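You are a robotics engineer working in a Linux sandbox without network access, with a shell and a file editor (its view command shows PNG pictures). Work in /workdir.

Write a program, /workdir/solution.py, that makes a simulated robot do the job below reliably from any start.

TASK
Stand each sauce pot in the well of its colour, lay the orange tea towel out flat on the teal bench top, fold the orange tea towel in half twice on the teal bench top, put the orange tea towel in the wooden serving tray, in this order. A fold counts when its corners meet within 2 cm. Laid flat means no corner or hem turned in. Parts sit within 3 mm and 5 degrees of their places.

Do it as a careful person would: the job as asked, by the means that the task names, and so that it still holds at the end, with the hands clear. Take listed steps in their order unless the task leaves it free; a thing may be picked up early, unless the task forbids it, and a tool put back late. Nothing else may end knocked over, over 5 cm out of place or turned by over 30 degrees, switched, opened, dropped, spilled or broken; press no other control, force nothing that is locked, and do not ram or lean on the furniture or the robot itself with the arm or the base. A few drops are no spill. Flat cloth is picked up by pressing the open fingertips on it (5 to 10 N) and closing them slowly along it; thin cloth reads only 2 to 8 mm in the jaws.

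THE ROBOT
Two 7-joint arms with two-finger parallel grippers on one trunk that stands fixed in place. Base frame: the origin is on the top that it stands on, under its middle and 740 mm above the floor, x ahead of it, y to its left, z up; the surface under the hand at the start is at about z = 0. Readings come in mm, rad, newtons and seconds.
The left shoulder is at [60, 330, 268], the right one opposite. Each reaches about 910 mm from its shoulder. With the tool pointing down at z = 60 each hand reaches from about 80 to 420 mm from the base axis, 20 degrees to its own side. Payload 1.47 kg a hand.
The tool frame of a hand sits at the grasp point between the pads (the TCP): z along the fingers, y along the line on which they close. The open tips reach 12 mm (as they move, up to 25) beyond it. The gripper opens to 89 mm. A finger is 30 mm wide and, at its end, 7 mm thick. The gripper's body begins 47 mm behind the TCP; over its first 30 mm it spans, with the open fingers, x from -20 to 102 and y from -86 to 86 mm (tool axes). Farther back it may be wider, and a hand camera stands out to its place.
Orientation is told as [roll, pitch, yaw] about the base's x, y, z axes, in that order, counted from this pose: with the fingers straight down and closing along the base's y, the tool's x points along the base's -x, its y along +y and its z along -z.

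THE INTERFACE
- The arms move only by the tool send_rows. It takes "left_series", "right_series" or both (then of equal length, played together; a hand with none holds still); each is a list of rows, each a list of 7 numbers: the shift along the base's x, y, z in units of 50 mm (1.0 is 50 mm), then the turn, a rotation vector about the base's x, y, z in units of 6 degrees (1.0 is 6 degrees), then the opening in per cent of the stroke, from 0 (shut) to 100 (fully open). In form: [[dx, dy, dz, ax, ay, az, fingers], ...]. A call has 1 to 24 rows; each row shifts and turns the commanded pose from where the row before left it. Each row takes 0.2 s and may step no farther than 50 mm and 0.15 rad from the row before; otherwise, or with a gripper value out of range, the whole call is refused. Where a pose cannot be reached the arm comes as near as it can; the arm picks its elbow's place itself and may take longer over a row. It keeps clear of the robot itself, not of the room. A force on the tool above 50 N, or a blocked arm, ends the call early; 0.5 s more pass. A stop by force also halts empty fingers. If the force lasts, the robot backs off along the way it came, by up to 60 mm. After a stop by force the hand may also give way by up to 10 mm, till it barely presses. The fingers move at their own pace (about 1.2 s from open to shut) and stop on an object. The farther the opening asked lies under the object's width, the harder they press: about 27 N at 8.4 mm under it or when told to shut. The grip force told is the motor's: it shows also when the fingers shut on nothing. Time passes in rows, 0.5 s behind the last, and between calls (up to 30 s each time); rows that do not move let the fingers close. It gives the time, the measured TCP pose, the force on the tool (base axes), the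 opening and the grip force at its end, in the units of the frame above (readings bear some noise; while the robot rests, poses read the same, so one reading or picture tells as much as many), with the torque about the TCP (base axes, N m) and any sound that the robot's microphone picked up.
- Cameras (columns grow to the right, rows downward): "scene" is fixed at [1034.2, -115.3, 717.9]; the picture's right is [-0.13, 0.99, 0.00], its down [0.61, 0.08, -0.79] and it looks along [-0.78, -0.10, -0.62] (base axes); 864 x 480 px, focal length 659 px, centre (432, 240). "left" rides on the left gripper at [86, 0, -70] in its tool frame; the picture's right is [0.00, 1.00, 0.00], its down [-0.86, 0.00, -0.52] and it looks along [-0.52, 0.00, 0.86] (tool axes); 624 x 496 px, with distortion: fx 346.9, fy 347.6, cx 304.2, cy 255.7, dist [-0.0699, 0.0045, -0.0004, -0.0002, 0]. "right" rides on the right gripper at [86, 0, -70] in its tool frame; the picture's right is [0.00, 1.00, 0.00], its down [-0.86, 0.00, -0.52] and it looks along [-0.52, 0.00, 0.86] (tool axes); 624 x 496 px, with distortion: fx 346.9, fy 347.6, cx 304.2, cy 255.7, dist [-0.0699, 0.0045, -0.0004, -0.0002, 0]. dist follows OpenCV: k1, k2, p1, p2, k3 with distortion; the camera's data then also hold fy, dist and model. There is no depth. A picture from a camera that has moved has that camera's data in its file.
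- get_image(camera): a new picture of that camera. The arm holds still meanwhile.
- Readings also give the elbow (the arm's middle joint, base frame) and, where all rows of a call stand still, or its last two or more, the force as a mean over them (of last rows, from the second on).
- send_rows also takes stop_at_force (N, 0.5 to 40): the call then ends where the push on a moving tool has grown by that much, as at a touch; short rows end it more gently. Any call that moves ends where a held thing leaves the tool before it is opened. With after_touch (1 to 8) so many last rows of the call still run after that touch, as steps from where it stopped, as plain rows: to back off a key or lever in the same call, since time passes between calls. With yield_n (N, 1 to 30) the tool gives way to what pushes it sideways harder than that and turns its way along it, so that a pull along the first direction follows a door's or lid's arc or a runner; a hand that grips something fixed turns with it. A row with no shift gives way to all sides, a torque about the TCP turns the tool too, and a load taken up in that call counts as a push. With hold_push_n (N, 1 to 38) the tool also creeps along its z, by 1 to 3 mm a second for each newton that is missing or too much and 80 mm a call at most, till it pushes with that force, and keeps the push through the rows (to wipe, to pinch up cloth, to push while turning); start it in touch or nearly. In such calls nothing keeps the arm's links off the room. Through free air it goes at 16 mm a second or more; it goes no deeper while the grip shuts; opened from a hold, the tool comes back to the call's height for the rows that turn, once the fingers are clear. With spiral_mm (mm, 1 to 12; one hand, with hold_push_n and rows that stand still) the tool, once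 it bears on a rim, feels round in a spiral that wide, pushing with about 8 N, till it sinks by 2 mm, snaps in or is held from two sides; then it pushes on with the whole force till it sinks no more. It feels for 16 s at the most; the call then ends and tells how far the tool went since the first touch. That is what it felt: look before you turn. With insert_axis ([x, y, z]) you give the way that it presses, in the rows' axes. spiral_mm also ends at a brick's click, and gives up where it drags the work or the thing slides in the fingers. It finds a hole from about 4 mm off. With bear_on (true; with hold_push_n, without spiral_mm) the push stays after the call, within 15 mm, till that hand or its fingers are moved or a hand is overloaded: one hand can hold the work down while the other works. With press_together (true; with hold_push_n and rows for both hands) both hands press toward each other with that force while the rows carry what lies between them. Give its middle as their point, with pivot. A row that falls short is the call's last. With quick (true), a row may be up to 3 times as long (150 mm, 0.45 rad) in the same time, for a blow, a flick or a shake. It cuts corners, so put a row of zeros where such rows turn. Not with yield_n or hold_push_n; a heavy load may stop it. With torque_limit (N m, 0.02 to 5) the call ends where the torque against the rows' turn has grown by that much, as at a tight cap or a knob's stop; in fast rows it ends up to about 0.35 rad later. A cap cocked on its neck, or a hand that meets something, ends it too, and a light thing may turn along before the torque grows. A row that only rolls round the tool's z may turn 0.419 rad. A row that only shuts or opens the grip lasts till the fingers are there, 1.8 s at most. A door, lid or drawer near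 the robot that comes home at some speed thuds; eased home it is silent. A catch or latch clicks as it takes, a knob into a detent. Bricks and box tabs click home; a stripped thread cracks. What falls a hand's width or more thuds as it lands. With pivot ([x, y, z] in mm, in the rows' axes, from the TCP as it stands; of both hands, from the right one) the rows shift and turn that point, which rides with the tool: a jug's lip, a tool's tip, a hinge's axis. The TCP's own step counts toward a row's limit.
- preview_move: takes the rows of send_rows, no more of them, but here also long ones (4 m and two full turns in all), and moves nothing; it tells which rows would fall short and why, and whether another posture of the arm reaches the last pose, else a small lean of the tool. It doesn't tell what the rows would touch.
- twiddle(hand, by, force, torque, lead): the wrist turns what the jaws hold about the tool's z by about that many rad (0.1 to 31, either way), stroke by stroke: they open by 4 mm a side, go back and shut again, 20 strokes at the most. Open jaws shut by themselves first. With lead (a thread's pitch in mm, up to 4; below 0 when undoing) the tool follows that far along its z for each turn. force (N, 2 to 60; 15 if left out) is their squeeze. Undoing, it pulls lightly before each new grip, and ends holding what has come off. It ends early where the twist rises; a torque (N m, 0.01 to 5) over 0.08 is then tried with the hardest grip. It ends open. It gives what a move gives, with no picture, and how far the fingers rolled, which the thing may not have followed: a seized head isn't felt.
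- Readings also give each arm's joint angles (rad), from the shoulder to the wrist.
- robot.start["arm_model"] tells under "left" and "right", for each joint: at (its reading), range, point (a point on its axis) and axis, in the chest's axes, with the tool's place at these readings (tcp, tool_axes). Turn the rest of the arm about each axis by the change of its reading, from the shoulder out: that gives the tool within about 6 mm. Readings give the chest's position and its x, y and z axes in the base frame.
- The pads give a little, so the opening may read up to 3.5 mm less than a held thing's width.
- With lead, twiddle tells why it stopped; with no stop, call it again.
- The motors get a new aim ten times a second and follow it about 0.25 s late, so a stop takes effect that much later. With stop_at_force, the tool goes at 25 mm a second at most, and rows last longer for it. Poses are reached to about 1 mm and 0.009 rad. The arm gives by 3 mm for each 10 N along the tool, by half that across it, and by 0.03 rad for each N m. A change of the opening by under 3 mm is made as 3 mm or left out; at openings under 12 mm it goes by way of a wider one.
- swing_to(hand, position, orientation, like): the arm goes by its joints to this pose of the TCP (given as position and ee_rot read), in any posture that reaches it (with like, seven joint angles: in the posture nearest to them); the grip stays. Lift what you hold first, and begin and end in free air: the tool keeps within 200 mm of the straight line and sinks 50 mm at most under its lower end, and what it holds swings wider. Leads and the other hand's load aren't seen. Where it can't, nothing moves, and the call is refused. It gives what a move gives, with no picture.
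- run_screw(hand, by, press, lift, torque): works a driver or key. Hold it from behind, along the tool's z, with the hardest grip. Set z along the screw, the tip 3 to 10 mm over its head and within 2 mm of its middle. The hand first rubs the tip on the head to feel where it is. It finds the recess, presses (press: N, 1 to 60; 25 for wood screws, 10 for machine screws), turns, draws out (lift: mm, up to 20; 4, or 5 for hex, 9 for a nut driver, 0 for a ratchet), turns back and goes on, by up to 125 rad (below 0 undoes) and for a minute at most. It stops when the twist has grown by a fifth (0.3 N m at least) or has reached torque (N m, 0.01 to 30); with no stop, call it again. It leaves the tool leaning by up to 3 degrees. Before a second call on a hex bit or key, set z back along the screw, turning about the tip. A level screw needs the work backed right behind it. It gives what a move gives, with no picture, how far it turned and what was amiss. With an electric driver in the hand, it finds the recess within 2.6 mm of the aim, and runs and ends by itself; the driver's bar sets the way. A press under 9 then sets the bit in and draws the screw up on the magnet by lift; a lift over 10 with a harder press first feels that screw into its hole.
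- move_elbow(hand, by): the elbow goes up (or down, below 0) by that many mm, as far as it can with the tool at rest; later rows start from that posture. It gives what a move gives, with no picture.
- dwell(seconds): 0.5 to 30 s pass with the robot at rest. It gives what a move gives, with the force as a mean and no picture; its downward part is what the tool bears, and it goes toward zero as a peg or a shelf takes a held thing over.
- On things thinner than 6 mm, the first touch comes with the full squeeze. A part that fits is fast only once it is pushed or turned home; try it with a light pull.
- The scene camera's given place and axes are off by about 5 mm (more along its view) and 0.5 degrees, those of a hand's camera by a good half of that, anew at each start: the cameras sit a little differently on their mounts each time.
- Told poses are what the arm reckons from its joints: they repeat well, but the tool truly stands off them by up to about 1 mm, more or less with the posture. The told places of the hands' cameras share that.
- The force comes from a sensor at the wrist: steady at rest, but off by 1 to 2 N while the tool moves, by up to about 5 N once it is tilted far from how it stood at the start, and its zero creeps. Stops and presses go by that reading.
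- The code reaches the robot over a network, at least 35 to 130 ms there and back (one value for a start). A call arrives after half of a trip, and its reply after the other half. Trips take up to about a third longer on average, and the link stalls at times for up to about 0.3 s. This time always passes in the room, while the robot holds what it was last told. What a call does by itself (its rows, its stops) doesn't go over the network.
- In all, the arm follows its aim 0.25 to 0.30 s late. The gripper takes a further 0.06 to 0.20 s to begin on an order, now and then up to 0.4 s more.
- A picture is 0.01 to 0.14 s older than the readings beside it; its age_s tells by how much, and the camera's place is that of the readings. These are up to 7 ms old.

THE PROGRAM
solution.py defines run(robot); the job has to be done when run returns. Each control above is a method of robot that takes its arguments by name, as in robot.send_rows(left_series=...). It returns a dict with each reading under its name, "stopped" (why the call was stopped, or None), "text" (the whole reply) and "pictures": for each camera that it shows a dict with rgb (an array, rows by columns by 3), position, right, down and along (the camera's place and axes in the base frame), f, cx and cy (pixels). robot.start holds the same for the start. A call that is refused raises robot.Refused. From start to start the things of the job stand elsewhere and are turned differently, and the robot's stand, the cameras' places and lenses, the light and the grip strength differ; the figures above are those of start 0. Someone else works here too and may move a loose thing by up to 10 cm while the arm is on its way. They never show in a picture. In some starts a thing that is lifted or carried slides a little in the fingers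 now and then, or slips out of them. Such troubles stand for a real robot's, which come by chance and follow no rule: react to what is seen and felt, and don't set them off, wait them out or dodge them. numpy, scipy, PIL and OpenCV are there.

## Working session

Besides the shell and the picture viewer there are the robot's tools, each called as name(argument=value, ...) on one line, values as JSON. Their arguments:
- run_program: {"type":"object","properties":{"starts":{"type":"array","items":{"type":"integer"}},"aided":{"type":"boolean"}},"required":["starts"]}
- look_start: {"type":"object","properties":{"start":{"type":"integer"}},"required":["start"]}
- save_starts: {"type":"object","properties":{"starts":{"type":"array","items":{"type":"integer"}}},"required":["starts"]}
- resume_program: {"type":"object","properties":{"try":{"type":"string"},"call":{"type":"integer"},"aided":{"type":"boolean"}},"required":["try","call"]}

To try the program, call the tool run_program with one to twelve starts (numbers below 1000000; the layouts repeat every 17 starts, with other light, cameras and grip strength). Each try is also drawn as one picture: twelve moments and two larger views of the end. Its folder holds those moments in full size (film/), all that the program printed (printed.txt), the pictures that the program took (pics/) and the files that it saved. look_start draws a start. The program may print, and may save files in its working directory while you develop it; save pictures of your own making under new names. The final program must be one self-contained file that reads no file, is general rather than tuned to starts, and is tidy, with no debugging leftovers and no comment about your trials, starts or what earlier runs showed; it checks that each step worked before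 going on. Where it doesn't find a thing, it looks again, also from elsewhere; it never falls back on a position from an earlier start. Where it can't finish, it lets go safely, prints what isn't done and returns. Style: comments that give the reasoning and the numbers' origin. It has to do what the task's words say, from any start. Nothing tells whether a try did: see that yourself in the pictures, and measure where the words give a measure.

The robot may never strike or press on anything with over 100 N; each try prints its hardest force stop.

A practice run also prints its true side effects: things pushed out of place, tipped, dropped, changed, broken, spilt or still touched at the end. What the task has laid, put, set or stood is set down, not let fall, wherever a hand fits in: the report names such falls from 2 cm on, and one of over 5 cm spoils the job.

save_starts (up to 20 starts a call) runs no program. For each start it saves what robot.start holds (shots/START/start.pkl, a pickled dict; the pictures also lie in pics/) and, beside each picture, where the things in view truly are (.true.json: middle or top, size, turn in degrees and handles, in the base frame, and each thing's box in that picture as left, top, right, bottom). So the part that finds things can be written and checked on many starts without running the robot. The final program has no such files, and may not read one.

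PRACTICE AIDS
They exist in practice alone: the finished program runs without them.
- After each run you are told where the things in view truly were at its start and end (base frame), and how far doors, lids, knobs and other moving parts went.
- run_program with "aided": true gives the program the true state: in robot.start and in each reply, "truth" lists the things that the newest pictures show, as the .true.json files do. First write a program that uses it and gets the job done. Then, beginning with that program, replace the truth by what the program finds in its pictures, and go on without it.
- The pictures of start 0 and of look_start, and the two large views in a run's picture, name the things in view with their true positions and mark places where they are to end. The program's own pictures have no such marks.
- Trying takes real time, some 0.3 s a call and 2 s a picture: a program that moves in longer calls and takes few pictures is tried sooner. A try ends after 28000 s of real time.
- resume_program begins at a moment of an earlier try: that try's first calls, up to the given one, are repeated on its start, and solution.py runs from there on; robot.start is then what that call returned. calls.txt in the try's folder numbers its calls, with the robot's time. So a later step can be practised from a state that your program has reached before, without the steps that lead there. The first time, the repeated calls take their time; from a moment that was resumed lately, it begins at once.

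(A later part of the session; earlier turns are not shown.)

run_program(starts=[34,35,36,37,38,39,40,41,45,46,47,48], aided=true)

```text
start 34: the program ran to its end; ended at 822 s after 523 calls; force stops 0; side effects: none; picture: runs/031_start34/film.png
truly, at the start (base frame, mm): wooden serving tray middle [315.0, 2.0, 16.0], turned 147.0 degrees; chilli sauce pot middle [140.0, -229.0, 30.0], turned 8.0 degrees; garlic sauce pot middle [127.0, -590.0, 30.0], turned -80.0 degrees; mint sauce pot middle [235.0, -384.0, 30.0], turned 55.0 degrees; mango sauce pot middle [4.0, -208.0, 30.0], turned 60.0 degrees; orange tea towel middle [434.0, -449.0, 29.0], its own corners [[491.0, -539.0, 7.0], [401.0, -488.0, 1.0], [467.0, -402.0, 1.0], [462.0, -511.0, 45.0]], 15% lying open; teal bench top top [200.0, -100.0, 0.0], turned 90.0 degrees; serving tray top [332.0, 28.0, 6.0], turned 147.0 degrees
truly, at the end (base frame, mm): wooden serving tray middle [317.0, 3.0, 16.0], turned 147.0 degrees; chilli sauce pot middle [310.0, -141.0, 36.0], turned -119.0 degrees; garlic sauce pot middle [269.0, -114.0, 36.0], turned -8.0 degrees; mint sauce pot middle [228.0, -87.0, 36.0], turned 126.0 degrees; mango sauce pot middle [188.0, -62.0, 36.0], turned -39.0 degrees; orange tea towel middle [399.0, -489.0, 2.0], its own corners [[273.0, -695.0, 8.0], [271.0, -307.0, 18.0], [518.0, -280.0, 2.0], [540.0, -669.0, 10.0]], 96% lying open; teal bench top top [200.0, -100.0, 0.0], turned 90.0 degrees; serving tray top [334.0, 29.0, 6.0], turned 147.0 degrees
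GIVEUP time

start 35: the program ran to its end; ended at 812 s after 481 calls; force stops 0; side effects: none; picture: runs/031_start35/film.png
truly, at the start (base frame, mm): wooden serving tray middle [299.0, 352.0, 16.0], turned -164.0 degrees; chilli sauce pot middle [142.0, -191.0, 30.0], turned -109.0 degrees; garlic sauce pot middle [49.0, 97.0, 30.0], turned -7.0 degrees; mint sauce pot middle [134.0, 53.0, 30.0], turned 180.0 degrees; mango sauce pot middle [367.0, 42.0, 30.0], turned 150.0 degrees; orange tea towel middle [406.0, -228.0, 25.0], its own corners [[474.0, -292.0, 16.0], [384.0, -271.0, 1.0], [428.0, -193.0, 27.0], [475.0, -288.0, 44.0]], 19% lying open; teal bench top top [200.0, 100.0, 0.0], turned 90.0 degrees; serving tray top [290.0, 381.0, 6.0], turned -164.0 degrees
truly, at the end (base frame, mm): wooden serving tray middle [299.0, 352.0, 16.0], turned -164.0 degrees; chilli sauce pot middle [404.0, 253.0, 36.0], turned 41.0 degrees; garlic sauce pot middle [358.0, 239.0, 36.0], turned -19.0 degrees; mint sauce pot middle [312.0, 225.0, 36.0], turned -171.0 degrees; mango sauce pot middle [264.0, 211.0, 36.0], turned -161.0 degrees; orange tea towel middle [357.0, -245.0, 3.0], its own corners [[417.0, -44.0, 5.0], [418.0, -437.0, 7.0], [413.0, -446.0, 1.0], [416.0, -51.0, 1.0]], 51% lying open; teal bench top top [200.0, 100.0, 0.0], turned 90.0 degrees; serving tray top [290.0, 382.0, 6.0], turned -164.0 degrees
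GIVEUP time

start 36: the program ran to its end; ended at 840 s after 491 calls; force stops 0; side effects: none; picture: runs/031_start36/film.png
truly, at the start (base frame, mm): wooden serving tray middle [335.0, 169.0, 16.0], turned -131.0 degrees; chilli sauce pot middle [10.0, -235.0, 30.0], turned -164.0 degrees; garlic sauce pot middle [175.0, -246.0, 30.0], turned 37.0 degrees; mint sauce pot middle [38.0, -81.0, 30.0], turned -168.0 degrees; mango sauce pot middle [275.0, -89.0, 30.0], turned 121.0 degrees; orange tea towel middle [449.0, -344.0, 28.0], its own corners [[487.0, -450.0, 6.0], [397.0, -357.0, 1.0], [527.0, -293.0, 8.0], [471.0, -416.0, 34.0]], 17% lying open; teal bench top top [200.0, 0.0, 0.0], turned 90.0 degrees; serving tray top [311.0, 189.0, 6.0], turned -131.0 degrees
truly, at the end (base frame, mm): wooden serving tray middle [350.0, 173.0, 16.0], turned -132.0 degrees; chilli sauce pot middle [492.0, 142.0, 36.0], turned 157.0 degrees; garlic sauce pot middle [459.0, 107.0, 36.0], turned 176.0 degrees; mint sauce pot middle [427.0, 70.0, 36.0], turned -63.0 degrees; mango sauce pot middle [394.0, 34.0, 36.0], turned 142.0 degrees; orange tea towel middle [321.0, -497.0, 21.0], its own corners [[356.0, -592.0, 1.0], [293.0, -408.0, 1.0], [371.0, -351.0, 3.0], [294.0, -571.0, 15.0]], 25% lying open; teal bench top top [200.0, 0.0, 0.0], turned 90.0 degrees; serving tray top [327.0, 193.0, 6.0], turned -132.0 degrees
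GIVEUP time

start 37: the program ran to its end; ended at 764 s after 531 calls; force stops 0; side effects: none; picture: runs/031_start37/film.png
truly, at the start (base frame, mm): wooden serving tray middle [296.0, 346.0, 16.0], turned -173.0 degrees; chilli sauce pot middle [114.0, -611.0, 30.0], turned -29.0 degrees; garlic sauce pot middle [187.0, -378.0, 30.0], turned -73.0 degrees; mint sauce pot middle [166.0, -239.0, 30.0], turned 95.0 degrees; mango sauce pot middle [197.0, -84.0, 30.0], turned -78.0 degrees; orange tea towel middle [377.0, -481.0, 22.0], its own corners [[418.0, -584.0, 15.0], [346.0, -497.0, 1.0], [434.0, -456.0, 19.0], [328.0, -570.0, 38.0]], 25% lying open; teal bench top top [200.0, -100.0, 0.0], turned 90.0 degrees; serving tray top [293.0, 377.0, 6.0], turned -173.0 degrees
truly, at the end (base frame, mm): wooden serving tray middle [296.0, 346.0, 16.0], turned -173.0 degrees; chilli sauce pot middle [114.0, -611.0, 30.0], turned -29.0 degrees; garlic sauce pot middle [187.0, -378.0, 30.0], turned -73.0 degrees; mint sauce pot middle [166.0, -239.0, 30.0], turned 95.0 degrees; mango sauce pot middle [317.0, -122.0, 17.0], turned 10.0 degrees; orange tea towel middle [377.0, -481.0, 22.0], its own corners [[418.0, -584.0, 15.0], [346.0, -497.0, 1.0], [434.0, -456.0, 19.0], [328.0, -570.0, 38.0]], 25% lying open; teal bench top top [200.0, -100.0, 0.0], turned 90.0 degrees; serving tray top [293.0, 377.0, 6.0], turned -173.0 degrees
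GIVEUP not in their wells: red, white, green, yellow

start 38: the program ran to its end; ended at 709 s after 423 calls; force stops 0; side effects: none; picture: runs/031_start38/film.png
truly, at the start (base frame, mm): wooden serving tray middle [328.0, 26.0, 16.0], turned -29.0 degrees; chilli sauce pot middle [254.0, -401.0, 30.0], turned 113.0 degrees; garlic sauce pot middle [193.0, -552.0, 30.0], turned 173.0 degrees; mint sauce pot middle [58.0, -199.0, 30.0], turned -154.0 degrees; mango sauce pot middle [130.0, -652.0, 30.0], turned -167.0 degrees; orange tea towel middle [409.0, -433.0, 31.0], its own corners [[481.0, -505.0, 12.0], [385.0, -460.0, 1.0], [430.0, -402.0, 3.0], [465.0, -504.0, 30.0]], 14% lying open; teal bench top top [200.0, -100.0, 0.0], turned 90.0 degrees; serving tray top [313.0, -1.0, 6.0], turned -29.0 degrees
truly, at the end (base frame, mm): wooden serving tray middle [329.0, 33.0, 16.0], turned -28.0 degrees; chilli sauce pot middle [324.0, 178.0, 36.0], turned -163.0 degrees; garlic sauce pot middle [367.0, 155.0, 36.0], turned -120.0 degrees; mint sauce pot middle [409.0, 133.0, 36.0], turned 129.0 degrees; mango sauce pot middle [453.0, 110.0, 36.0], turned -92.0 degrees; orange tea towel middle [335.0, -1.0, 19.0], its own corners [[226.0, -5.0, 18.0], [362.0, -60.0, 7.0], [278.0, -36.0, 7.0], [264.0, -38.0, 7.0]], 23% lying open; teal bench top top [200.0, -100.0, 0.0], turned 90.0 degrees; serving tray top [315.0, 6.0, 6.0], turned -28.0 degrees

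start 39: the program ran to its end; ended at 825 s after 480 calls; force stops 1, the hardest at 56 N; side effects: none; picture: runs/031_start39/film.png
truly, at the start (base frame, mm): wooden serving tray middle [296.0, 358.0, 16.0], turned 176.0 degrees; chilli sauce pot middle [202.0, -255.0, 30.0], turned 144.0 degrees; garlic sauce pot middle [148.0, -28.0, 30.0], turned -109.0 degrees; mint sauce pot middle [46.0, -230.0, 30.0], turned -71.0 degrees; mango sauce pot middle [179.0, 141.0, 30.0], turned 63.0 degrees; orange tea towel middle [385.0, -144.0, 23.0], its own corners [[450.0, -245.0, 23.0], [361.0, -162.0, 1.0], [464.0, -102.0, 23.0], [346.0, -229.0, 13.0]], 26% lying open; teal bench top top [150.0, 150.0, 0.0], turned 90.0 degrees; serving tray top [298.0, 389.0, 6.0], turned 176.0 degrees
truly, at the end (base frame, mm): wooden serving tray middle [297.0, 361.0, 16.0], turned 174.0 degrees; chilli sauce pot middle [358.0, 229.0, 36.0], turned 119.0 degrees; garlic sauce pot middle [308.0, 234.0, 36.0], turned -63.0 degrees; mint sauce pot middle [261.0, 238.0, 36.0], turned -173.0 degrees; mango sauce pot middle [213.0, 243.0, 36.0], turned 79.0 degrees; orange tea towel middle [387.0, -277.0, 10.0], its own corners [[390.0, -89.0, 1.0], [493.0, -422.0, 12.0], [289.0, -469.0, 12.0], [329.0, -160.0, 12.0]], 52% lying open; teal bench top top [150.0, 150.0, 0.0], turned 90.0 degrees; serving tray top [301.0, 391.0, 6.0], turned 174.0 degrees
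GIVEUP time

start 40: the program ran to its end; ended at 930 s after 581 calls; force stops 0; side effects: none; picture: runs/031_start40/film.png
truly, at the start (base frame, mm): wooden serving tray middle [288.0, 147.0, 16.0], turned 153.0 degrees; chilli sauce pot middle [52.0, -114.0, 30.0], turned 2.0 degrees; garlic sauce pot middle [156.0, -81.0, 30.0], turned -42.0 degrees; mint sauce pot middle [240.0, -237.0, 30.0], turned 22.0 degrees; mango sauce pot middle [201.0, -518.0, 30.0], turned -150.0 degrees; orange tea towel middle [445.0, -333.0, 25.0], its own corners [[500.0, -419.0, 4.0], [412.0, -350.0, 1.0], [499.0, -291.0, 17.0], [461.0, -411.0, 63.0]], 22% lying open; teal bench top top [200.0, 0.0, 0.0], turned 90.0 degrees; serving tray top [302.0, 175.0, 6.0], turned 153.0 degrees
truly, at the end (base frame, mm): wooden serving tray middle [293.0, 157.0, 16.0], turned 152.0 degrees; chilli sauce pot middle [299.0, 12.0, 36.0], turned -106.0 degrees; garlic sauce pot middle [256.0, 35.0, 36.0], turned -29.0 degrees; mint sauce pot middle [213.0, 58.0, 36.0], turned 25.0 degrees; mango sauce pot middle [170.0, 80.0, 36.0], turned -23.0 degrees; orange tea towel middle [426.0, -382.0, 8.0], its own corners [[458.0, -179.0, 6.0], [483.0, -528.0, 3.0], [264.0, -539.0, 1.0], [426.0, -333.0, 10.0]], 50% lying open; teal bench top top [200.0, 0.0, 0.0], turned 90.0 degrees; serving tray top [308.0, 185.0, 6.0], turned 152.0 degrees
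GIVEUP time

start 41: the program ran to its end; ended at 806 s after 513 calls; force stops 0; side effects: none; picture: runs/031_start41/film.png
truly, at the start (base frame, mm): wooden serving tray middle [326.0, 53.0, 16.0], turned 76.0 degrees; chilli sauce pot middle [73.0, -140.0, 30.0], turned 63.0 degrees; garlic sauce pot middle [67.0, -592.0, 30.0], turned -2.0 degrees; mint sauce pot middle [238.0, -127.0, 30.0], turned 66.0 degrees; mango sauce pot middle [227.0, -293.0, 30.0], turned 114.0 degrees; orange tea towel middle [420.0, -427.0, 23.0], its own corners [[474.0, -524.0, 14.0], [390.0, -451.0, 1.0], [474.0, -384.0, 19.0], [394.0, -511.0, 32.0]], 25% lying open; serving tray top [356.0, 45.0, 6.0], turned 76.0 degrees
truly, at the end (base frame, mm): wooden serving tray middle [326.0, 53.0, 16.0], turned 76.0 degrees; chilli sauce pot middle [187.0, 13.0, 36.0], turned 77.0 degrees; garlic sauce pot middle [198.0, 60.0, 36.0], turned 152.0 degrees; mint sauce pot middle [210.0, 107.0, 36.0], turned 84.0 degrees; mango sauce pot middle [222.0, 155.0, 36.0], turned 132.0 degrees; orange tea towel middle [338.0, -419.0, 13.0], its own corners [[295.0, -514.0, 1.0], [340.0, -257.0, 1.0], [404.0, -303.0, 1.0], [425.0, -607.0, 1.0]], 37% lying open; teal bench top top [200.0, -100.0, 0.0], turned 90.0 degrees; serving tray top [356.0, 45.0, 6.0], turned 76.0 degrees
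GIVEUP time

start 45: the program ran to its end; ended at 820 s after 519 calls; force stops 0; side effects: none; picture: runs/031_start45/film.png
truly, at the start (base frame, mm): wooden serving tray middle [256.0, 500.0, 16.0], turned 86.0 degrees; chilli sauce pot middle [216.0, -24.0, 30.0], turned -127.0 degrees; garlic sauce pot middle [143.0, -2.0, 30.0], turned -38.0 degrees; mint sauce pot middle [141.0, 155.0, 30.0], turned -158.0 degrees; mango sauce pot middle [257.0, 293.0, 30.0], turned 77.0 degrees; orange tea towel middle [380.0, -130.0, 28.0], its own corners [[404.0, -228.0, 6.0], [342.0, -149.0, 1.0], [441.0, -108.0, 12.0], [377.0, -206.0, 42.0]], 17% lying open; teal bench top top [200.0, 150.0, 0.0], turned 90.0 degrees; serving tray top [286.0, 497.0, 6.0], turned 86.0 degrees
truly, at the end (base frame, mm): wooden serving tray middle [256.0, 501.0, 16.0], turned 85.0 degrees; chilli sauce pot middle [126.0, 439.0, 36.0], turned -27.0 degrees; garlic sauce pot middle [130.0, 487.0, 36.0], turned 132.0 degrees; mint sauce pot middle [134.0, 535.0, 36.0], turned 4.0 degrees; mango sauce pot middle [138.0, 584.0, 36.0], turned 179.0 degrees; orange tea towel middle [353.0, 54.0, 6.0], its own corners [[406.0, 146.0, 4.0], [411.0, 105.0, 44.0], [409.0, 112.0, 30.0], [417.0, 144.0, 1.0]], 24% lying open; teal bench top top [200.0, 150.0, 0.0], turned 90.0 degrees; serving tray top [287.0, 498.0, 6.0], turned 85.0 degrees
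GIVEUP time

start 46: the program ran to its end; ended at 815 s after 489 calls; force stops 0; side effects: none; picture: runs/031_start46/film.png
truly, at the start (base frame, mm): wooden serving tray middle [347.0, 223.0, 16.0], turned -1.0 degrees; chilli sauce pot middle [202.0, -222.0, 30.0], turned -130.0 degrees; garlic sauce pot middle [242.0, -27.0, 30.0], turned -39.0 degrees; mint sauce pot middle [108.0, 111.0, 30.0], turned -158.0 degrees; mango sauce pot middle [91.0, -188.0, 30.0], turned -128.0 degrees; orange tea towel middle [392.0, -268.0, 23.0], its own corners [[451.0, -355.0, 13.0], [366.0, -292.0, 1.0], [438.0, -226.0, 24.0], [358.0, -344.0, 1.0]], 25% lying open; teal bench top top [150.0, 100.0, 0.0], turned 90.0 degrees; serving tray top [347.0, 192.0, 6.0], turned -1.0 degrees
truly, at the end (base frame, mm): wooden serving tray middle [347.0, 222.0, 16.0], turned -1.0 degrees; chilli sauce pot middle [276.0, 348.0, 36.0], turned 58.0 degrees; garlic sauce pot middle [325.0, 349.0, 36.0], turned 28.0 degrees; mint sauce pot middle [373.0, 348.0, 36.0], turned -69.0 degrees; mango sauce pot middle [421.0, 346.0, 36.0], turned 38.0 degrees; orange tea towel middle [280.0, -139.0, 16.0], its own corners [[198.0, -258.0, 18.0], [326.0, -102.0, 6.0], [344.0, -48.0, 5.0], [196.0, -198.0, 9.0]], 23% lying open; teal bench top top [150.0, 100.0, 0.0], turned 90.0 degrees; serving tray top [347.0, 191.0, 6.0], turned -1.0 degrees
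GIVEUP time

start 47: the program ran to its end; ended at 825 s after 529 calls; force stops 0; side effects: none; picture: runs/031_start47/film.png
truly, at the start (base frame, mm): wooden serving tray middle [167.0, 76.0, 16.0], turned 179.0 degrees; chilli sauce pot middle [100.0, -636.0, 30.0], turned -94.0 degrees; garlic sauce pot middle [234.0, -717.0, 30.0], turned 145.0 degrees; mint sauce pot middle [179.0, -446.0, 30.0], turned -157.0 degrees; mango sauce pot middle [172.0, -303.0, 30.0], turned 83.0 degrees; orange tea towel middle [373.0, -614.0, 25.0], its own corners [[446.0, -718.0, 19.0], [351.0, -634.0, 1.0], [419.0, -594.0, 19.0], [328.0, -699.0, 1.0]], 23% lying open; teal bench top top [150.0, -250.0, 0.0], turned 90.0 degrees; serving tray top [167.0, 107.0, 6.0], turned 179.0 degrees
truly, at the end (base frame, mm): wooden serving tray middle [168.0, 77.0, 16.0], turned 179.0 degrees; chilli sauce pot middle [238.0, -49.0, 36.0], turned 15.0 degrees; garlic sauce pot middle [191.0, -48.0, 36.0], turned -115.0 degrees; mint sauce pot middle [142.0, -49.0, 36.0], turned -130.0 degrees; mango sauce pot middle [94.0, -47.0, 36.0], turned 103.0 degrees; orange tea towel middle [302.0, -492.0, 11.0], its own corners [[308.0, -456.0, 1.0], [312.0, -680.0, 11.0], [267.0, -460.0, 2.0], [283.0, -306.0, 1.0]], 49% lying open; teal bench top top [150.0, -250.0, 0.0], turned 90.0 degrees; serving tray top [168.0, 108.0, 6.0], turned 179.0 degrees
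GIVEUP time

start 48: the program ran to its end; ended at 830 s after 492 calls; force stops 0; side effects: none; picture: runs/031_start48/film.png
truly, at the start (base frame, mm): wooden serving tray middle [302.0, 86.0, 16.0], turned 26.0 degrees; chilli sauce pot middle [233.0, -545.0, 30.0], turned 144.0 degrees; garlic sauce pot middle [345.0, -194.0, 30.0], turned 59.0 degrees; mint sauce pot middle [164.0, -204.0, 30.0], turned -68.0 degrees; mango sauce pot middle [50.0, -577.0, 30.0], turned -78.0 degrees; orange tea towel middle [402.0, -409.0, 29.0], its own corners [[407.0, -517.0, 7.0], [357.0, -402.0, 1.0], [450.0, -405.0, 11.0], [381.0, -490.0, 38.0]], 16% lying open; teal bench top top [200.0, -100.0, 0.0], turned 90.0 degrees; serving tray top [316.0, 59.0, 6.0], turned 26.0 degrees
truly, at the end (base frame, mm): wooden serving tray middle [306.0, 101.0, 16.0], turned 22.0 degrees; chilli sauce pot middle [191.0, 190.0, 36.0], turned -61.0 degrees; garlic sauce pot middle [237.0, 208.0, 36.0], turned 93.0 degrees; mint sauce pot middle [282.0, 226.0, 36.0], turned -121.0 degrees; mango sauce pot middle [327.0, 244.0, 36.0], turned 69.0 degrees; orange tea towel middle [375.0, -474.0, 12.0], its own corners [[345.0, -342.0, 2.0], [375.0, -703.0, 7.0], [334.0, -578.0, 5.0], [337.0, -280.0, 2.0]], 47% lying open; teal bench top top [200.0, -100.0, 0.0], turned 90.0 degrees; serving tray top [318.0, 72.0, 6.0], turned 22.0 degrees
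GIVEUP time
```

```bash
cd /workdir; ls; ls dev; wc -l dev/p*.py dev/dbg.py; ls runs | tail -30
```

```text
dev
dev_bak1
old
pics
runs
shots
solution.py
start0
v
b.sh
base0.py
c1.py
c2.py
c3.py
c4.py
c5.py
dbg.py
e1.py
e2.py
e3.py
e4.py
e5.py
e6.py
e7.py
k1.py
lay.py
lp.py
mock.py
mont.py
o1.py
p0_core.py
p1_see.py
p1t_see.py
p2_room.py
p3_pots.py
p4_towel.py
pl.py
pv.py
rs.py
sg.py
sm.py
t1.py
t2.py
t3.py
t4.py
t5.py
t6.py
tl.py
tl.sh
top.py
x1.py
xl.py
   351 dev/p0_core.py
   217 dev/p1_see.py
   168 dev/p1t_see.py
   226 dev/p2_room.py
   396 dev/p3_pots.py
   706 dev/p4_towel.py
    16 dev/pl.py
    22 dev/pv.py
    63 dev/dbg.py
  2165 total
017_start24
017_start25
017_start29
017_start30
017_start31
018_start23
019_start24
020_start24
021_start24
022_start17
023_start17
024_start17
025_start17
026_start17
027_start17
028_start17
029_start17
030_start17
031_start34
031_start35
031_start36
031_start37
031_start38
031_start39
031_start40
031_start41
031_start45
031_start46
031_start47
031_start48
```

```bash
cd /workdir; cat dev/p4_towel.py | head -420
```

```text
# ------------------------------------------------------------ handling cloth

AHEAD = np.array([1.0, 0.0])
PINCH_GAP = 40.0
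# A pinch leaves a lasting kink in an edge that it takes along. So a hem is pinched a
# whole gap inside, and three finger half-widths from its end.
HEM_IN, END_IN = 40.0, 45.0


class ClothHands(PotJob):
    """Pinching, lifting and laying. The lead hand is the one on the towel's side of
    the bench, the aid is the other. Places are those of the fingertips."""

    def choose_sides(self):
        if not self.heap:
            self.survey()
        if not self.heap:
            raise GiveUp("the towel was not found")
        self.lead = "right" if self.heap[0][1] < self.tray.middle[1] else "left"
        self.aid = other(self.lead)
        self.side = np.array([0.0, np.sign(self.shoulder[self.lead][1])])
        self.yaw = heading(-self.side)   # both hands close across the towel's length
        self.last_seen, self.heap = np.array(self.heap[0][:2]), []
        self.middle = self.work_area()

    def tips(self, hand):
        pose = self.pose(hand)
        return pose.p + tip_length(self.opening(hand)) * pose.axes[:, 2]

    def tips_allowed(self, hand, place):
        """The robot keeps a hand 190 mm from the other arm's shoulder, and off its own foot."""
        return (dist(place[:2], self.shoulder[other(hand)][:2]) > (200 if place[2] > 130 else 188)
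                and dist(place[:2], self.shoulder[hand][:2]) > 135)

    def tips_at(self, hand, place, yaw, gap=0.0):
        """The pose with the fingertips there that leans least, from or toward the shoulder."""
        if not self.tips_allowed(hand, place):
            return None
        outward = direction(self.bearing(hand, place))
        best, least = None, np.inf
        for lean in sorted(range(-44, 57, 4), key=abs):
            if abs(lean) >= least:
                break
            pose = Pose.leaning(np.zeros(3), yaw, lean * outward)
            pose = pose.to(place - tip_length(gap) * pose.axes[:, 2])
            # Two hands on one cloth cannot stop to swivel, so the elbow needs room to drift.
            cost = abs(lean) + max(0.0, REAR_PLANNED + 70 - self.rear(hand, pose)) / 2
            if cost < least and self.in_reach(hand, pose):
                best, least = pose, cost
        return best

    def pinch_pose(self, hand, place, yaw, gap=PINCH_GAP, roll=0.0):
        """The hand just over the cloth, in reach also 65 mm higher. It may lean a little,
        but only about the line on which it closes, so that both tips press alike."""
        for lean in (0, -7, 7, -14, 14, -21, 21) if self.tips_allowed(hand, at(place, 0)) else ():
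            pose = Pose(np.zeros(3), yaw, (lean, roll))
            pose = pose.to(at(place, 10) - tip_length(gap) * pose.axes[:, 2])
            if self.in_reach(hand, pose) and self.in_reach(hand, pose.moved(65 * UP)) and self.clearance(pose, gap) > 3:
                return pose
        return None

    def either_way(self, hand, place, yaw, gap=PINCH_GAP):
        """The same for a pinch on its own, where a half turn of the hand makes no difference."""
        poses = filter(None, (self.pinch_pose(hand, place, yaw + turn, gap) for turn in (0, 180)))
        return min(poses, key=lambda p: abs(p.lean[0]), default=None)

    @staticmethod
    def lay_path(middle, way, short=0.0):
        """Where the line between the hands goes to lay the towel round `middle`; `way` is 1
        for a drag away from the robot and -1 for one toward it. The cloth hangs 220 mm, and
        its lower hem lands tucked under unless it is then dragged on for some 50 mm. The
        path ends 42 mm up, before the hem in the hands touches. It may be cut `short`."""
        end = middle + way * (SHORT / 2 - HEM_IN - 20) * AHEAD
        start = end - way * (270 - short) * AHEAD
        return [at(start, 275), at(start, 240), at(end, 42)]

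    def work_area(self):
        """The middle of the best place for the flat towel: inside the bench, clear of
        the tray and the arms' feet, and in easy reach of both hands."""
        def cramp(middle):
            flat = rectangle(middle, 0, np.array([SHORT, LONG]))
            start = middle + 160 * AHEAD
            swept = np.concatenate([np.linspace(p - LONG / 2 * self.side, p + LONG / 2 * self.side, 9)
                                    for p in np.linspace(start, middle - SHORT / 2 * AHEAD, 5)])
            margins = (depth_in(self.bench, flat).min() + 20, self.room_at(at(swept, 5)),
                       depth_in(self.bench, start) + 25, depth_in(self.bench, middle + 260 * self.side) + 20)
            return sum(max(0.0, 55 - m) ** 2 for m in margins) / 40

        def strain(middle):
            points = [at(middle + x * AHEAD, z) for x, z in ((180, 260), (-130, 5), (-145, 260), (140, 5))]
            goals = [(hand, point + at(s * self.side, 0)) for point in points
                     for hand, s in ((self.aid, -170), (self.lead, 155), (self.lead, 250))]
            goals += [(hand, at(middle + s * self.side + x * AHEAD, z)) for x in (-110, 110) for z in (5, 70)
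                      for hand, s in ((self.aid, -160), (self.lead, 160))]
            goals += [(self.lead, at(middle + x * AHEAD, 5)) for x in (-70, 70)]
            poses = [self.tips_at(hand, place, self.yaw) for hand, place in goals]
            return sum(60 if p is None else np.linalg.norm(p.lean) / (4 if p.p[2] < 150 else 8) for p in poses)

        places = [p for p in self.bench_places(15.0) if p[0] > 280 and -30 < p @ self.side < 520
                  and depth_in(self.bench, p) > SHORT / 2]
        costs = np.array([cramp(p) for p in places])
        best, least = None, np.inf
        for k in np.argsort(costs):
            if costs[k] >= least:
                break
            total = costs[k] + strain(places[k])
            best, least = (places[k], total) if total < least else (best, least)
        if best is None:
            raise GiveUp("no room was found to spread the towel")
        LOG("area", 1, best, least, cramp(best))
        return best

    def tip_poses(self, paths):
        """Poses that take the fingertips through way points, given for each hand as
        (place, yaw); None if one of them is out of reach."""
        here = {h: np.r_[self.tips(h), self.pose(h).yaw] for h in paths}
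        poses = {h: [] for h in paths}
        for goals in zip(*paths.values()):
            there = {h: np.r_[p, self.unwound(h, Pose(p, yaw)).yaw] for h, (p, yaw) in zip(paths, goals)}
            # The lean that keeps a pose in reach changes along the way.
            count = int(max(dist(here[h], there[h]) for h in paths) / 70) + 1
            for h in paths:
                poses[h] += [self.tips_at(h, x[:3], x[3], self.gap[h]) for x in np.linspace(here[h], there[h], count + 1)[1:]]
            here = there
        return poses if all(map(all, poses.values())) else None

    def go(self, paths, step=48.0, **options):
        """Moves the fingertips through such way points; tells whether they got there. An
        elbow is not swivelled while the cloth may be taut between the hands."""
        poses = self.tip_poses(paths)
        if poses is None:
            LOG("   UNREACHABLE", [(h, [p for p, _ in path]) for h, path in paths.items()])
            return False
        for hand in poses:
            if not self.has_cloth(other(hand)):
                self.prepare(hand, poses[hand])
        return not self.move(poses, step, **options) and all(self.off(h, poses[h][-1]) < 15 for h in poses)

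    def haul(self, paths, step=48.0):
        """The same with cloth in the hands; tells also whether they still have it."""
        return self.go(paths, step) and all(map(self.has_cloth, paths))

    def shifted(self, hands, *steps):
        """Way points for these hands alike, from (shift along the bench, height) pairs."""
        return {h: [(at(self.tips(h)[:2] + shift, z), self.pose(h).yaw) for shift, z in steps] for h in hands}

    def lift(self, hands, z, step=30.0):
        return self.go({h: [(at(self.tips(h), max(z, self.tips(h)[2])), self.pose(h).yaw)] for h in hands}, step)

    def has_cloth(self, hand):
        return self.gap[hand] == 0 and self.opening(hand) > 1.2   # one layer reads 2.5 mm

    def stand_off(self, hand):
        """Takes an empty hand just out of the towel's space, toward its own side."""
        outward = self.side if hand == self.lead else -self.side
        place = at((420, self.last_seen[1]) + 370 * outward, 230)
        if (self.tips(hand) - place)[:2] @ outward < -20:
            self.gap[hand] = PINCH_GAP
            goal = self.tips_at(hand, place, self.yaw, PINCH_GAP)
            if goal is None or not self.travel(hand, goal):
                self.park(hand)

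    def see_from(self, hand, place, distance, yaw=180.0, z=2.0):
        """The towel's outline from above that place; by default with the picture's long
        side along the towel's length."""
        self.gap[hand] = STROKE
        for turn, lean in itertools.product((0, 20, -20, 45, -45), (0, 12, -12, -24, -36)):
            twist = wrap(yaw + turn - self.bearing(hand, place) - 180)
            pose = self.viewpoint(hand, at(place, z), distance, twist, lean)
            if self.in_reach(hand, pose) and self.clearance(pose, STROKE) > 10 and self.travel(hand, pose):
                return self.outline_now(hand, z)
        self.park(hand)
        return None

    def outline_now(self, hand, z=2.0):
        seen = Outline(self.look(hand), self.bench, self.tray, z)
        LOG("  pic", "#%d" % self.pics, hand, "t", self.now["time"], seen.found and (seen.share, seen.box, seen.spans.min(1), seen.spans.max(1), seen.cuts, seen.free.mean()), TRUE(self, "towel"))
        return seen if seen.found else None

    def see_towel(self, distance=480.0, z=2.0):
        """The whole towel; it is looked for again if it is not, or only partly, in view."""
        seen = None
        for attempt in range(3):
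            self.stand_off(self.aid)
            seen = self.see_from(self.lead, self.last_seen, distance + 30 * attempt, z=z)
            if seen is not None:
                moved, self.last_seen = dist(seen.middle, self.last_seen), seen.middle
                if seen.free.mean() > 0.8 and moved < 70 or moved < 25:
                    return seen
            elif attempt < 2:
                self.survey()
                self.choose_sides()
        if seen is None:
            raise GiveUp("the towel was not found")
        return seen

    def come_down(self, poses, gap, seen=None):
        """Takes the hands to these poses from above. Just before, a look tells whether
        the towel still lies as it was `seen`, since someone may have moved it."""
        self.gap.update(dict.fromkeys(poses, gap))
        if not all(pose and self.travel(h, pose.moved(65 * UP)) for h, pose in poses.items()):
            LOG("   no come_down", [(h, p and p.p) for h, p in poses.items()])
            return False
        if seen is not None and not seen.still_fits(self.look(list(poses)[-1])):
            LOG("   MOVED")
            return False
        return not self.move(poses, 20.0)

    def rub(self, hands, push, *steps):
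        """Presses the tips down with that force, which takes a second, and keeps it through
        the steps. Each step is (shift along the bench, gap at its end, count of rows)."""
        gap = self.gap[list(hands)[0]]
        rows = [[0.0] * 6 + [100 * gap / STROKE]] * 5
        for shift, end, count in steps:
            rows += [[*at(shift, 0) / (50 * count), 0.0, 0.0, 0.0, 100 * g / STROKE]
                     for g in np.linspace(gap, end, count + 1)[1:]]
            gap = end
        self.send(dict.fromkeys(hands, np.array(rows).tolist()), hold_push_n=push)
        self.gap.update(dict.fromkeys(hands, gap))

    def close_on(self, hands, slide=(0.0, 0.0), least=1.2):
        """Presses the open tips on the cloth with 7 N and closes them slowly along it. Tells
        whether each hand then reads at least that much cloth; if not, all let go."""
        self.rub(hands, 7.0, (slide, 0.0, 4))
        LOG("  pinch", [(h, self.tips(h), self.pose(h).yaw, self.opening(h)) for h in hands], self.now["time"])
        caught = all(self.opening(h) > least for h in hands)
        if not caught:
            self.release(hands)
        return caught

    def pinch(self, poses, seen=None):
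        return self.come_down(poses, PINCH_GAP, seen) and self.close_on(poses)

    def release(self, hands, slide=(0.0, 0.0), gap=44.0):
        """Opens the fingers, strokes the pinched ridge out along `slide`, and lifts."""
        if any(self.gap[h] == 0 for h in hands):
            self.grip(dict.fromkeys(hands, gap))
        if np.any(slide):
            any(self.go(self.shifted(hands, (part * slide, 7)), 16.0) for part in (1.0, 0.5))
        if not self.lift(hands, 85.0, 40.0):
            self.move({h: self.pose(h).moved(-50 * self.pose(h).axes[:, 2]) for h in hands}, 40.0)

    def drop_all(self):
        """Lowers whatever cloth the hands hold, if they can in the work area, and lets go."""
        held = [h for h in HANDS if self.gap[h] == 0]
        if not held:
            return
        if any(self.has_cloth(h) and self.tips(h)[2] > 45 for h in held):
            shift = at(self.middle - np.mean([self.tips(h)[:2] for h in held], axis=0), 0)
            self.go({h: [(self.tips(h) + shift, self.pose(h).yaw)] for h in held})
        low = [h for h in held if self.has_cloth(h) and self.tips(h)[2] > 20]
        if low and self.room_at(np.array([at(self.tips(h), 18) for h in low])) > 25:
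            self.go(self.shifted(low, (0.0, 18)), 30.0)
        self.release(held, gap=60.0)


# ------------------------------------------------------ laying the towel flat

def corner_flaw(corner, toward):
    """Near 0 for a square corner with straight sides, one of which runs toward the place."""
    skew = min(abs(wrap(heading(side) - heading(toward - corner.place))) for side in corner.sides)
    return abs(corner.angle - 90) / 20 + max(0.0, corner.crooked - 1.5) / 2 + skew / 20


def flaws(seen):
    """What the towel lacks to lie flat, in mm: of its length, its width and each corner.
    Flat cloth measures up to 11 mm under its size, and its corners up to 7 mm rounded;
    the least that a hem or a corner turns in is about 15 mm."""
    return np.r_[(LONG, SHORT) - seen.spans.min(axis=1) - 12, seen.cuts - 9].clip(0)


class Flatten(ClothHands):
    """Lifted near both ends of a long hem, the towel hangs flat and can be laid flat. In
    a heap these corners are not to be seen, so gravity finds them: the end that trails
    last is a corner, the end that trails last from a corner is the opposite one, and when
    the towel is laid from these two the other two stick out."""

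    def __init__(self, robot):
        super().__init__(robot)
        self.chance = np.random.default_rng(0)   # so that a repeated try differs a little
        self.trailed = False   # the towel lies as it was trailed, its best end toward the aid
        self.lays = []         # the directions in which it has been laid from a hem since then
        self.tidied = []       # the flaws worked on since it was last laid

    def tip_pose(self, hand, tip):
        """The hand over a tip, closing as nearly across it as may be; else None."""
        yaw = heading(tip.spot - tip.place)
        if hand == self.aid:
            yaw = self.yaw + np.clip(wrap(yaw + 180 - self.yaw), -50, 50)
        return next(filter(None, (self.either_way(hand, tip.spot, yaw + turn)
                                  for turn in (0, 25, -25, 50, -50, 75, -75))), None)

    def best_end(self, seen):
        """Of the ends that the lead hand can pinch, the way to the one that sticks out
        most; a square corner counts for more."""
        def merit(way):
            tip = seen.tip(way)
            if self.tip_pose(self.lead, tip) is None:
                return -np.inf
            square = any(dist(c.place, tip.place) < 15 and abs(c.angle - 85) < 20 for c in seen.corners)
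            return dist(tip.place, seen.middle) + 40 * square + 30 * tip.plain + self.chance.uniform(0, 25)

        return max(direction(np.arange(0.0, 360.0, 20.0)), key=merit)

    def take_end(self, hand, seen, way):
        """Pinches the towel across the end that lies farthest along `way`. The height of a
        heap is not known, so the hand looks again from close by, and feels for the cloth."""
        tip = seen.tip(way)
        low = self.tip_pose(hand, tip)
        self.gap[hand] = PINCH_GAP
        hovers = [low.moved(-height * low.axes[:, 2]) for height in (130, 100, 65)] if low else []
        seen = any(self.in_reach(hand, pose) and self.travel(hand, pose) for pose in hovers) and self.outline_now(hand)
        if not seen:
            return False
        LOG("  end", hand, tip, seen.tip(way, tip.place))
        tip = seen.tip(way, tip.place)
        low = self.tip_pose(hand, tip)
        if low is None or not (tip.plain or hand == self.lead) or not self.travel(hand, low.moved(65 * UP)):
            return False
        self.move({hand: low.moved(30 * UP)}, 25.0)
        self.move({hand: low}, 6.0, stop_at_force=6.0)
        return self.close_on([hand])

    def trail(self):
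        """The lead hand lifts the towel clear, over the aid's end of the work area, and
        lays most of it out toward its own side."""
        hand, middle = self.lead, self.middle
        start, turned = middle - 240 * self.side, self.yaw - 60 * self.side[1]
        self.last_seen = start
        self.stand_off(self.aid)
        self.last_seen = middle + 60 * self.side
        via = (self.tips(hand)[:2] + start) / 2
        via[0] = max(via[0], middle[0])
        return (self.lift([hand], 60.0) and self.has_cloth(hand)
                and self.haul({hand: [(at(via, 400), turned), (at(start, 480), turned)]})
                and self.haul({hand: [(at(middle + 195 * self.side, 165), self.yaw)]}, 35.0))

    def spread(self, way):
        """Lifts the towel with both hands, draws it taut between them and drags it along
        `way` till the hands are nearly down. Tells whether both still have it."""
        middle = self.middle
        span = dist(*(self.tips(h)[:2] for h in HANDS))
        offset = {self.aid: -np.clip(span / 2, 155, 178)}
        offset[self.lead] = offset[self.aid] + np.clip(span - 20, 215, 330)

        def both(points):
            return {h: [(p + at(offset[h] * self.side, 0), self.yaw) for p in points] for h in HANDS}

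        if not (self.lift(HANDS, 50.0, 25.0) and self.haul(both([at(middle, 300)]), 35.0)):
            return False
        self.go({self.lead: [(at(middle + (offset[self.aid] + 448) * self.side, 300), self.yaw)]}, 10.0, stop_at_force=3.0)
        offset[self.lead] = offset[self.aid] + (self.tips(self.lead) - self.tips(self.aid))[:2] @ self.side - 4
        LOG("  span", offset[self.lead] - offset[self.aid], way, [self.opening(h) for h in HANDS], self.now["time"])
        DEBUG_LOOK(self)
        self.go(self.shifted([self.lead], (-35 * self.side, 300)))   # slack for the swivels
        self.last_seen, self.tidied = middle, []
        for late, short in sorted(itertools.product(range(0, 91, 15), range(0, 91, 15)), key=lambda o: o[0] + 1.1 * o[1]):
            path = self.lay_path(middle + way * late * AHEAD, way, short)
            stroked = at(path[-1][:2] + way * 30 * AHEAD, 5)
            poses = depth_in(self.bench, stroked) > 32 and self.tip_poses(both(path + [stroked]))
            if poses:
                for hand in HANDS:
                    self.prepare(hand, poses[hand])
                if self.reaches(self.tip_poses(both(path))):
                    LOG("  lay", late, short)
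                    return self.haul(both(path[:1]), 35.0) and self.haul(both(path[1:]), 28.0)
        return False

    def lay_by_hem(self, way, turn_over=False):
        """Lays the towel with the held hem leading. The strip between the fingers and the
        hem hangs in front, so the hands land going backward, which draws it out. They open
        pressing on the cloth, which undoes the pinch, and drag on till all is taut again.
        Dragged the other way, the towel lands on its other face, and the strip is stroked out."""
        way = -way if turn_over else way
        self.lays.append(way)
        forward = way * AHEAD
        if not self.spread(way):
            return
        ends = {h: self.pinch_pose(h, self.tips(h)[:2] + 25 * forward, self.yaw) for h in HANDS}
        if turn_over or not all(ends.values()):
            self.go(self.shifted(HANDS, (0.0, 7)), 14.0)
            self.release(HANDS, 45 * forward)
        elif not self.move({h: end.moved(at(-53 * forward, 0)) for h, end in ends.items()}, 14.0):
            DEBUG_LOOK(self)
            self.rub(HANDS, 4.0, (21 * forward, 42.0, 4), (32 * forward, 42.0, 4))
            self.release(HANDS)

    def hem_poses(self, a, b):
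        """Both hands over the ends of the hem that has the cloth to its left from a to b."""
        along = unit(b - a)
        spots = [end + HEM_IN * left_of(along) for end in (a + END_IN * along, b - END_IN * along)]
        spots.sort(key=lambda p: -p @ self.side)
        return {h: self.pinch_pose(h, p, heading(spots[1] - spots[0])) for h, p in zip((self.lead, self.aid), spots)}

    def long_hem(self, seen):
        """The hands' poses at what looks most like a long hem, and the direction of its lay.
        The hem that trailed in the last lay is the one that lies best."""
        options = []
        for a, b in itertools.permutations(seen.corners, 2):
            length, along = dist(a.place, b.place), unit(b.place - a.place)
            run = 2 * ((seen.nearest(b.place) - seen.nearest(a.place)) % len(seen.points))
            if not (300 < length < LONG + 20 and run < 1.2 * length and abs(along[1]) > 0.5):
                continue
            way, poses = int(np.sign(along[1])), self.hem_poses(a.place, b.place)
            cost = (corner_flaw(a, b.place) + corner_flaw(b, a.place) + abs(length - LONG) / 25
                    + 2 * (1 - seen.hem_share(a.place, b.place, STRIPE_IN[0])))
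            # The more of the towel lies open, the surer it is that its corners are real ones.
            if cost < 2.5 + 12 * max(0.0, seen.share - 0.5) and all(poses.values()):
                options.append((cost + 2.5 * (self.lays[-1:] == [way]), poses, way))
            LOG("  pair", a.place, b.place, cost, way, all(poses.values()))
        return min(options, key=lambda o: o[0])[1:] if options else None

    def free_corner(self, held):
        """After a lay from opposite corners: the picture, and in it the corner that is
        a long hem away from the held one."""
        seen = self.see_from(self.lead, self.middle + 30 * self.side, 460.0)
        options = [(corner_flaw(c, held) + abs(dist(c.place, held) - 372) / 30, c.place)
                   for c in (seen.corners if seen else [])
```

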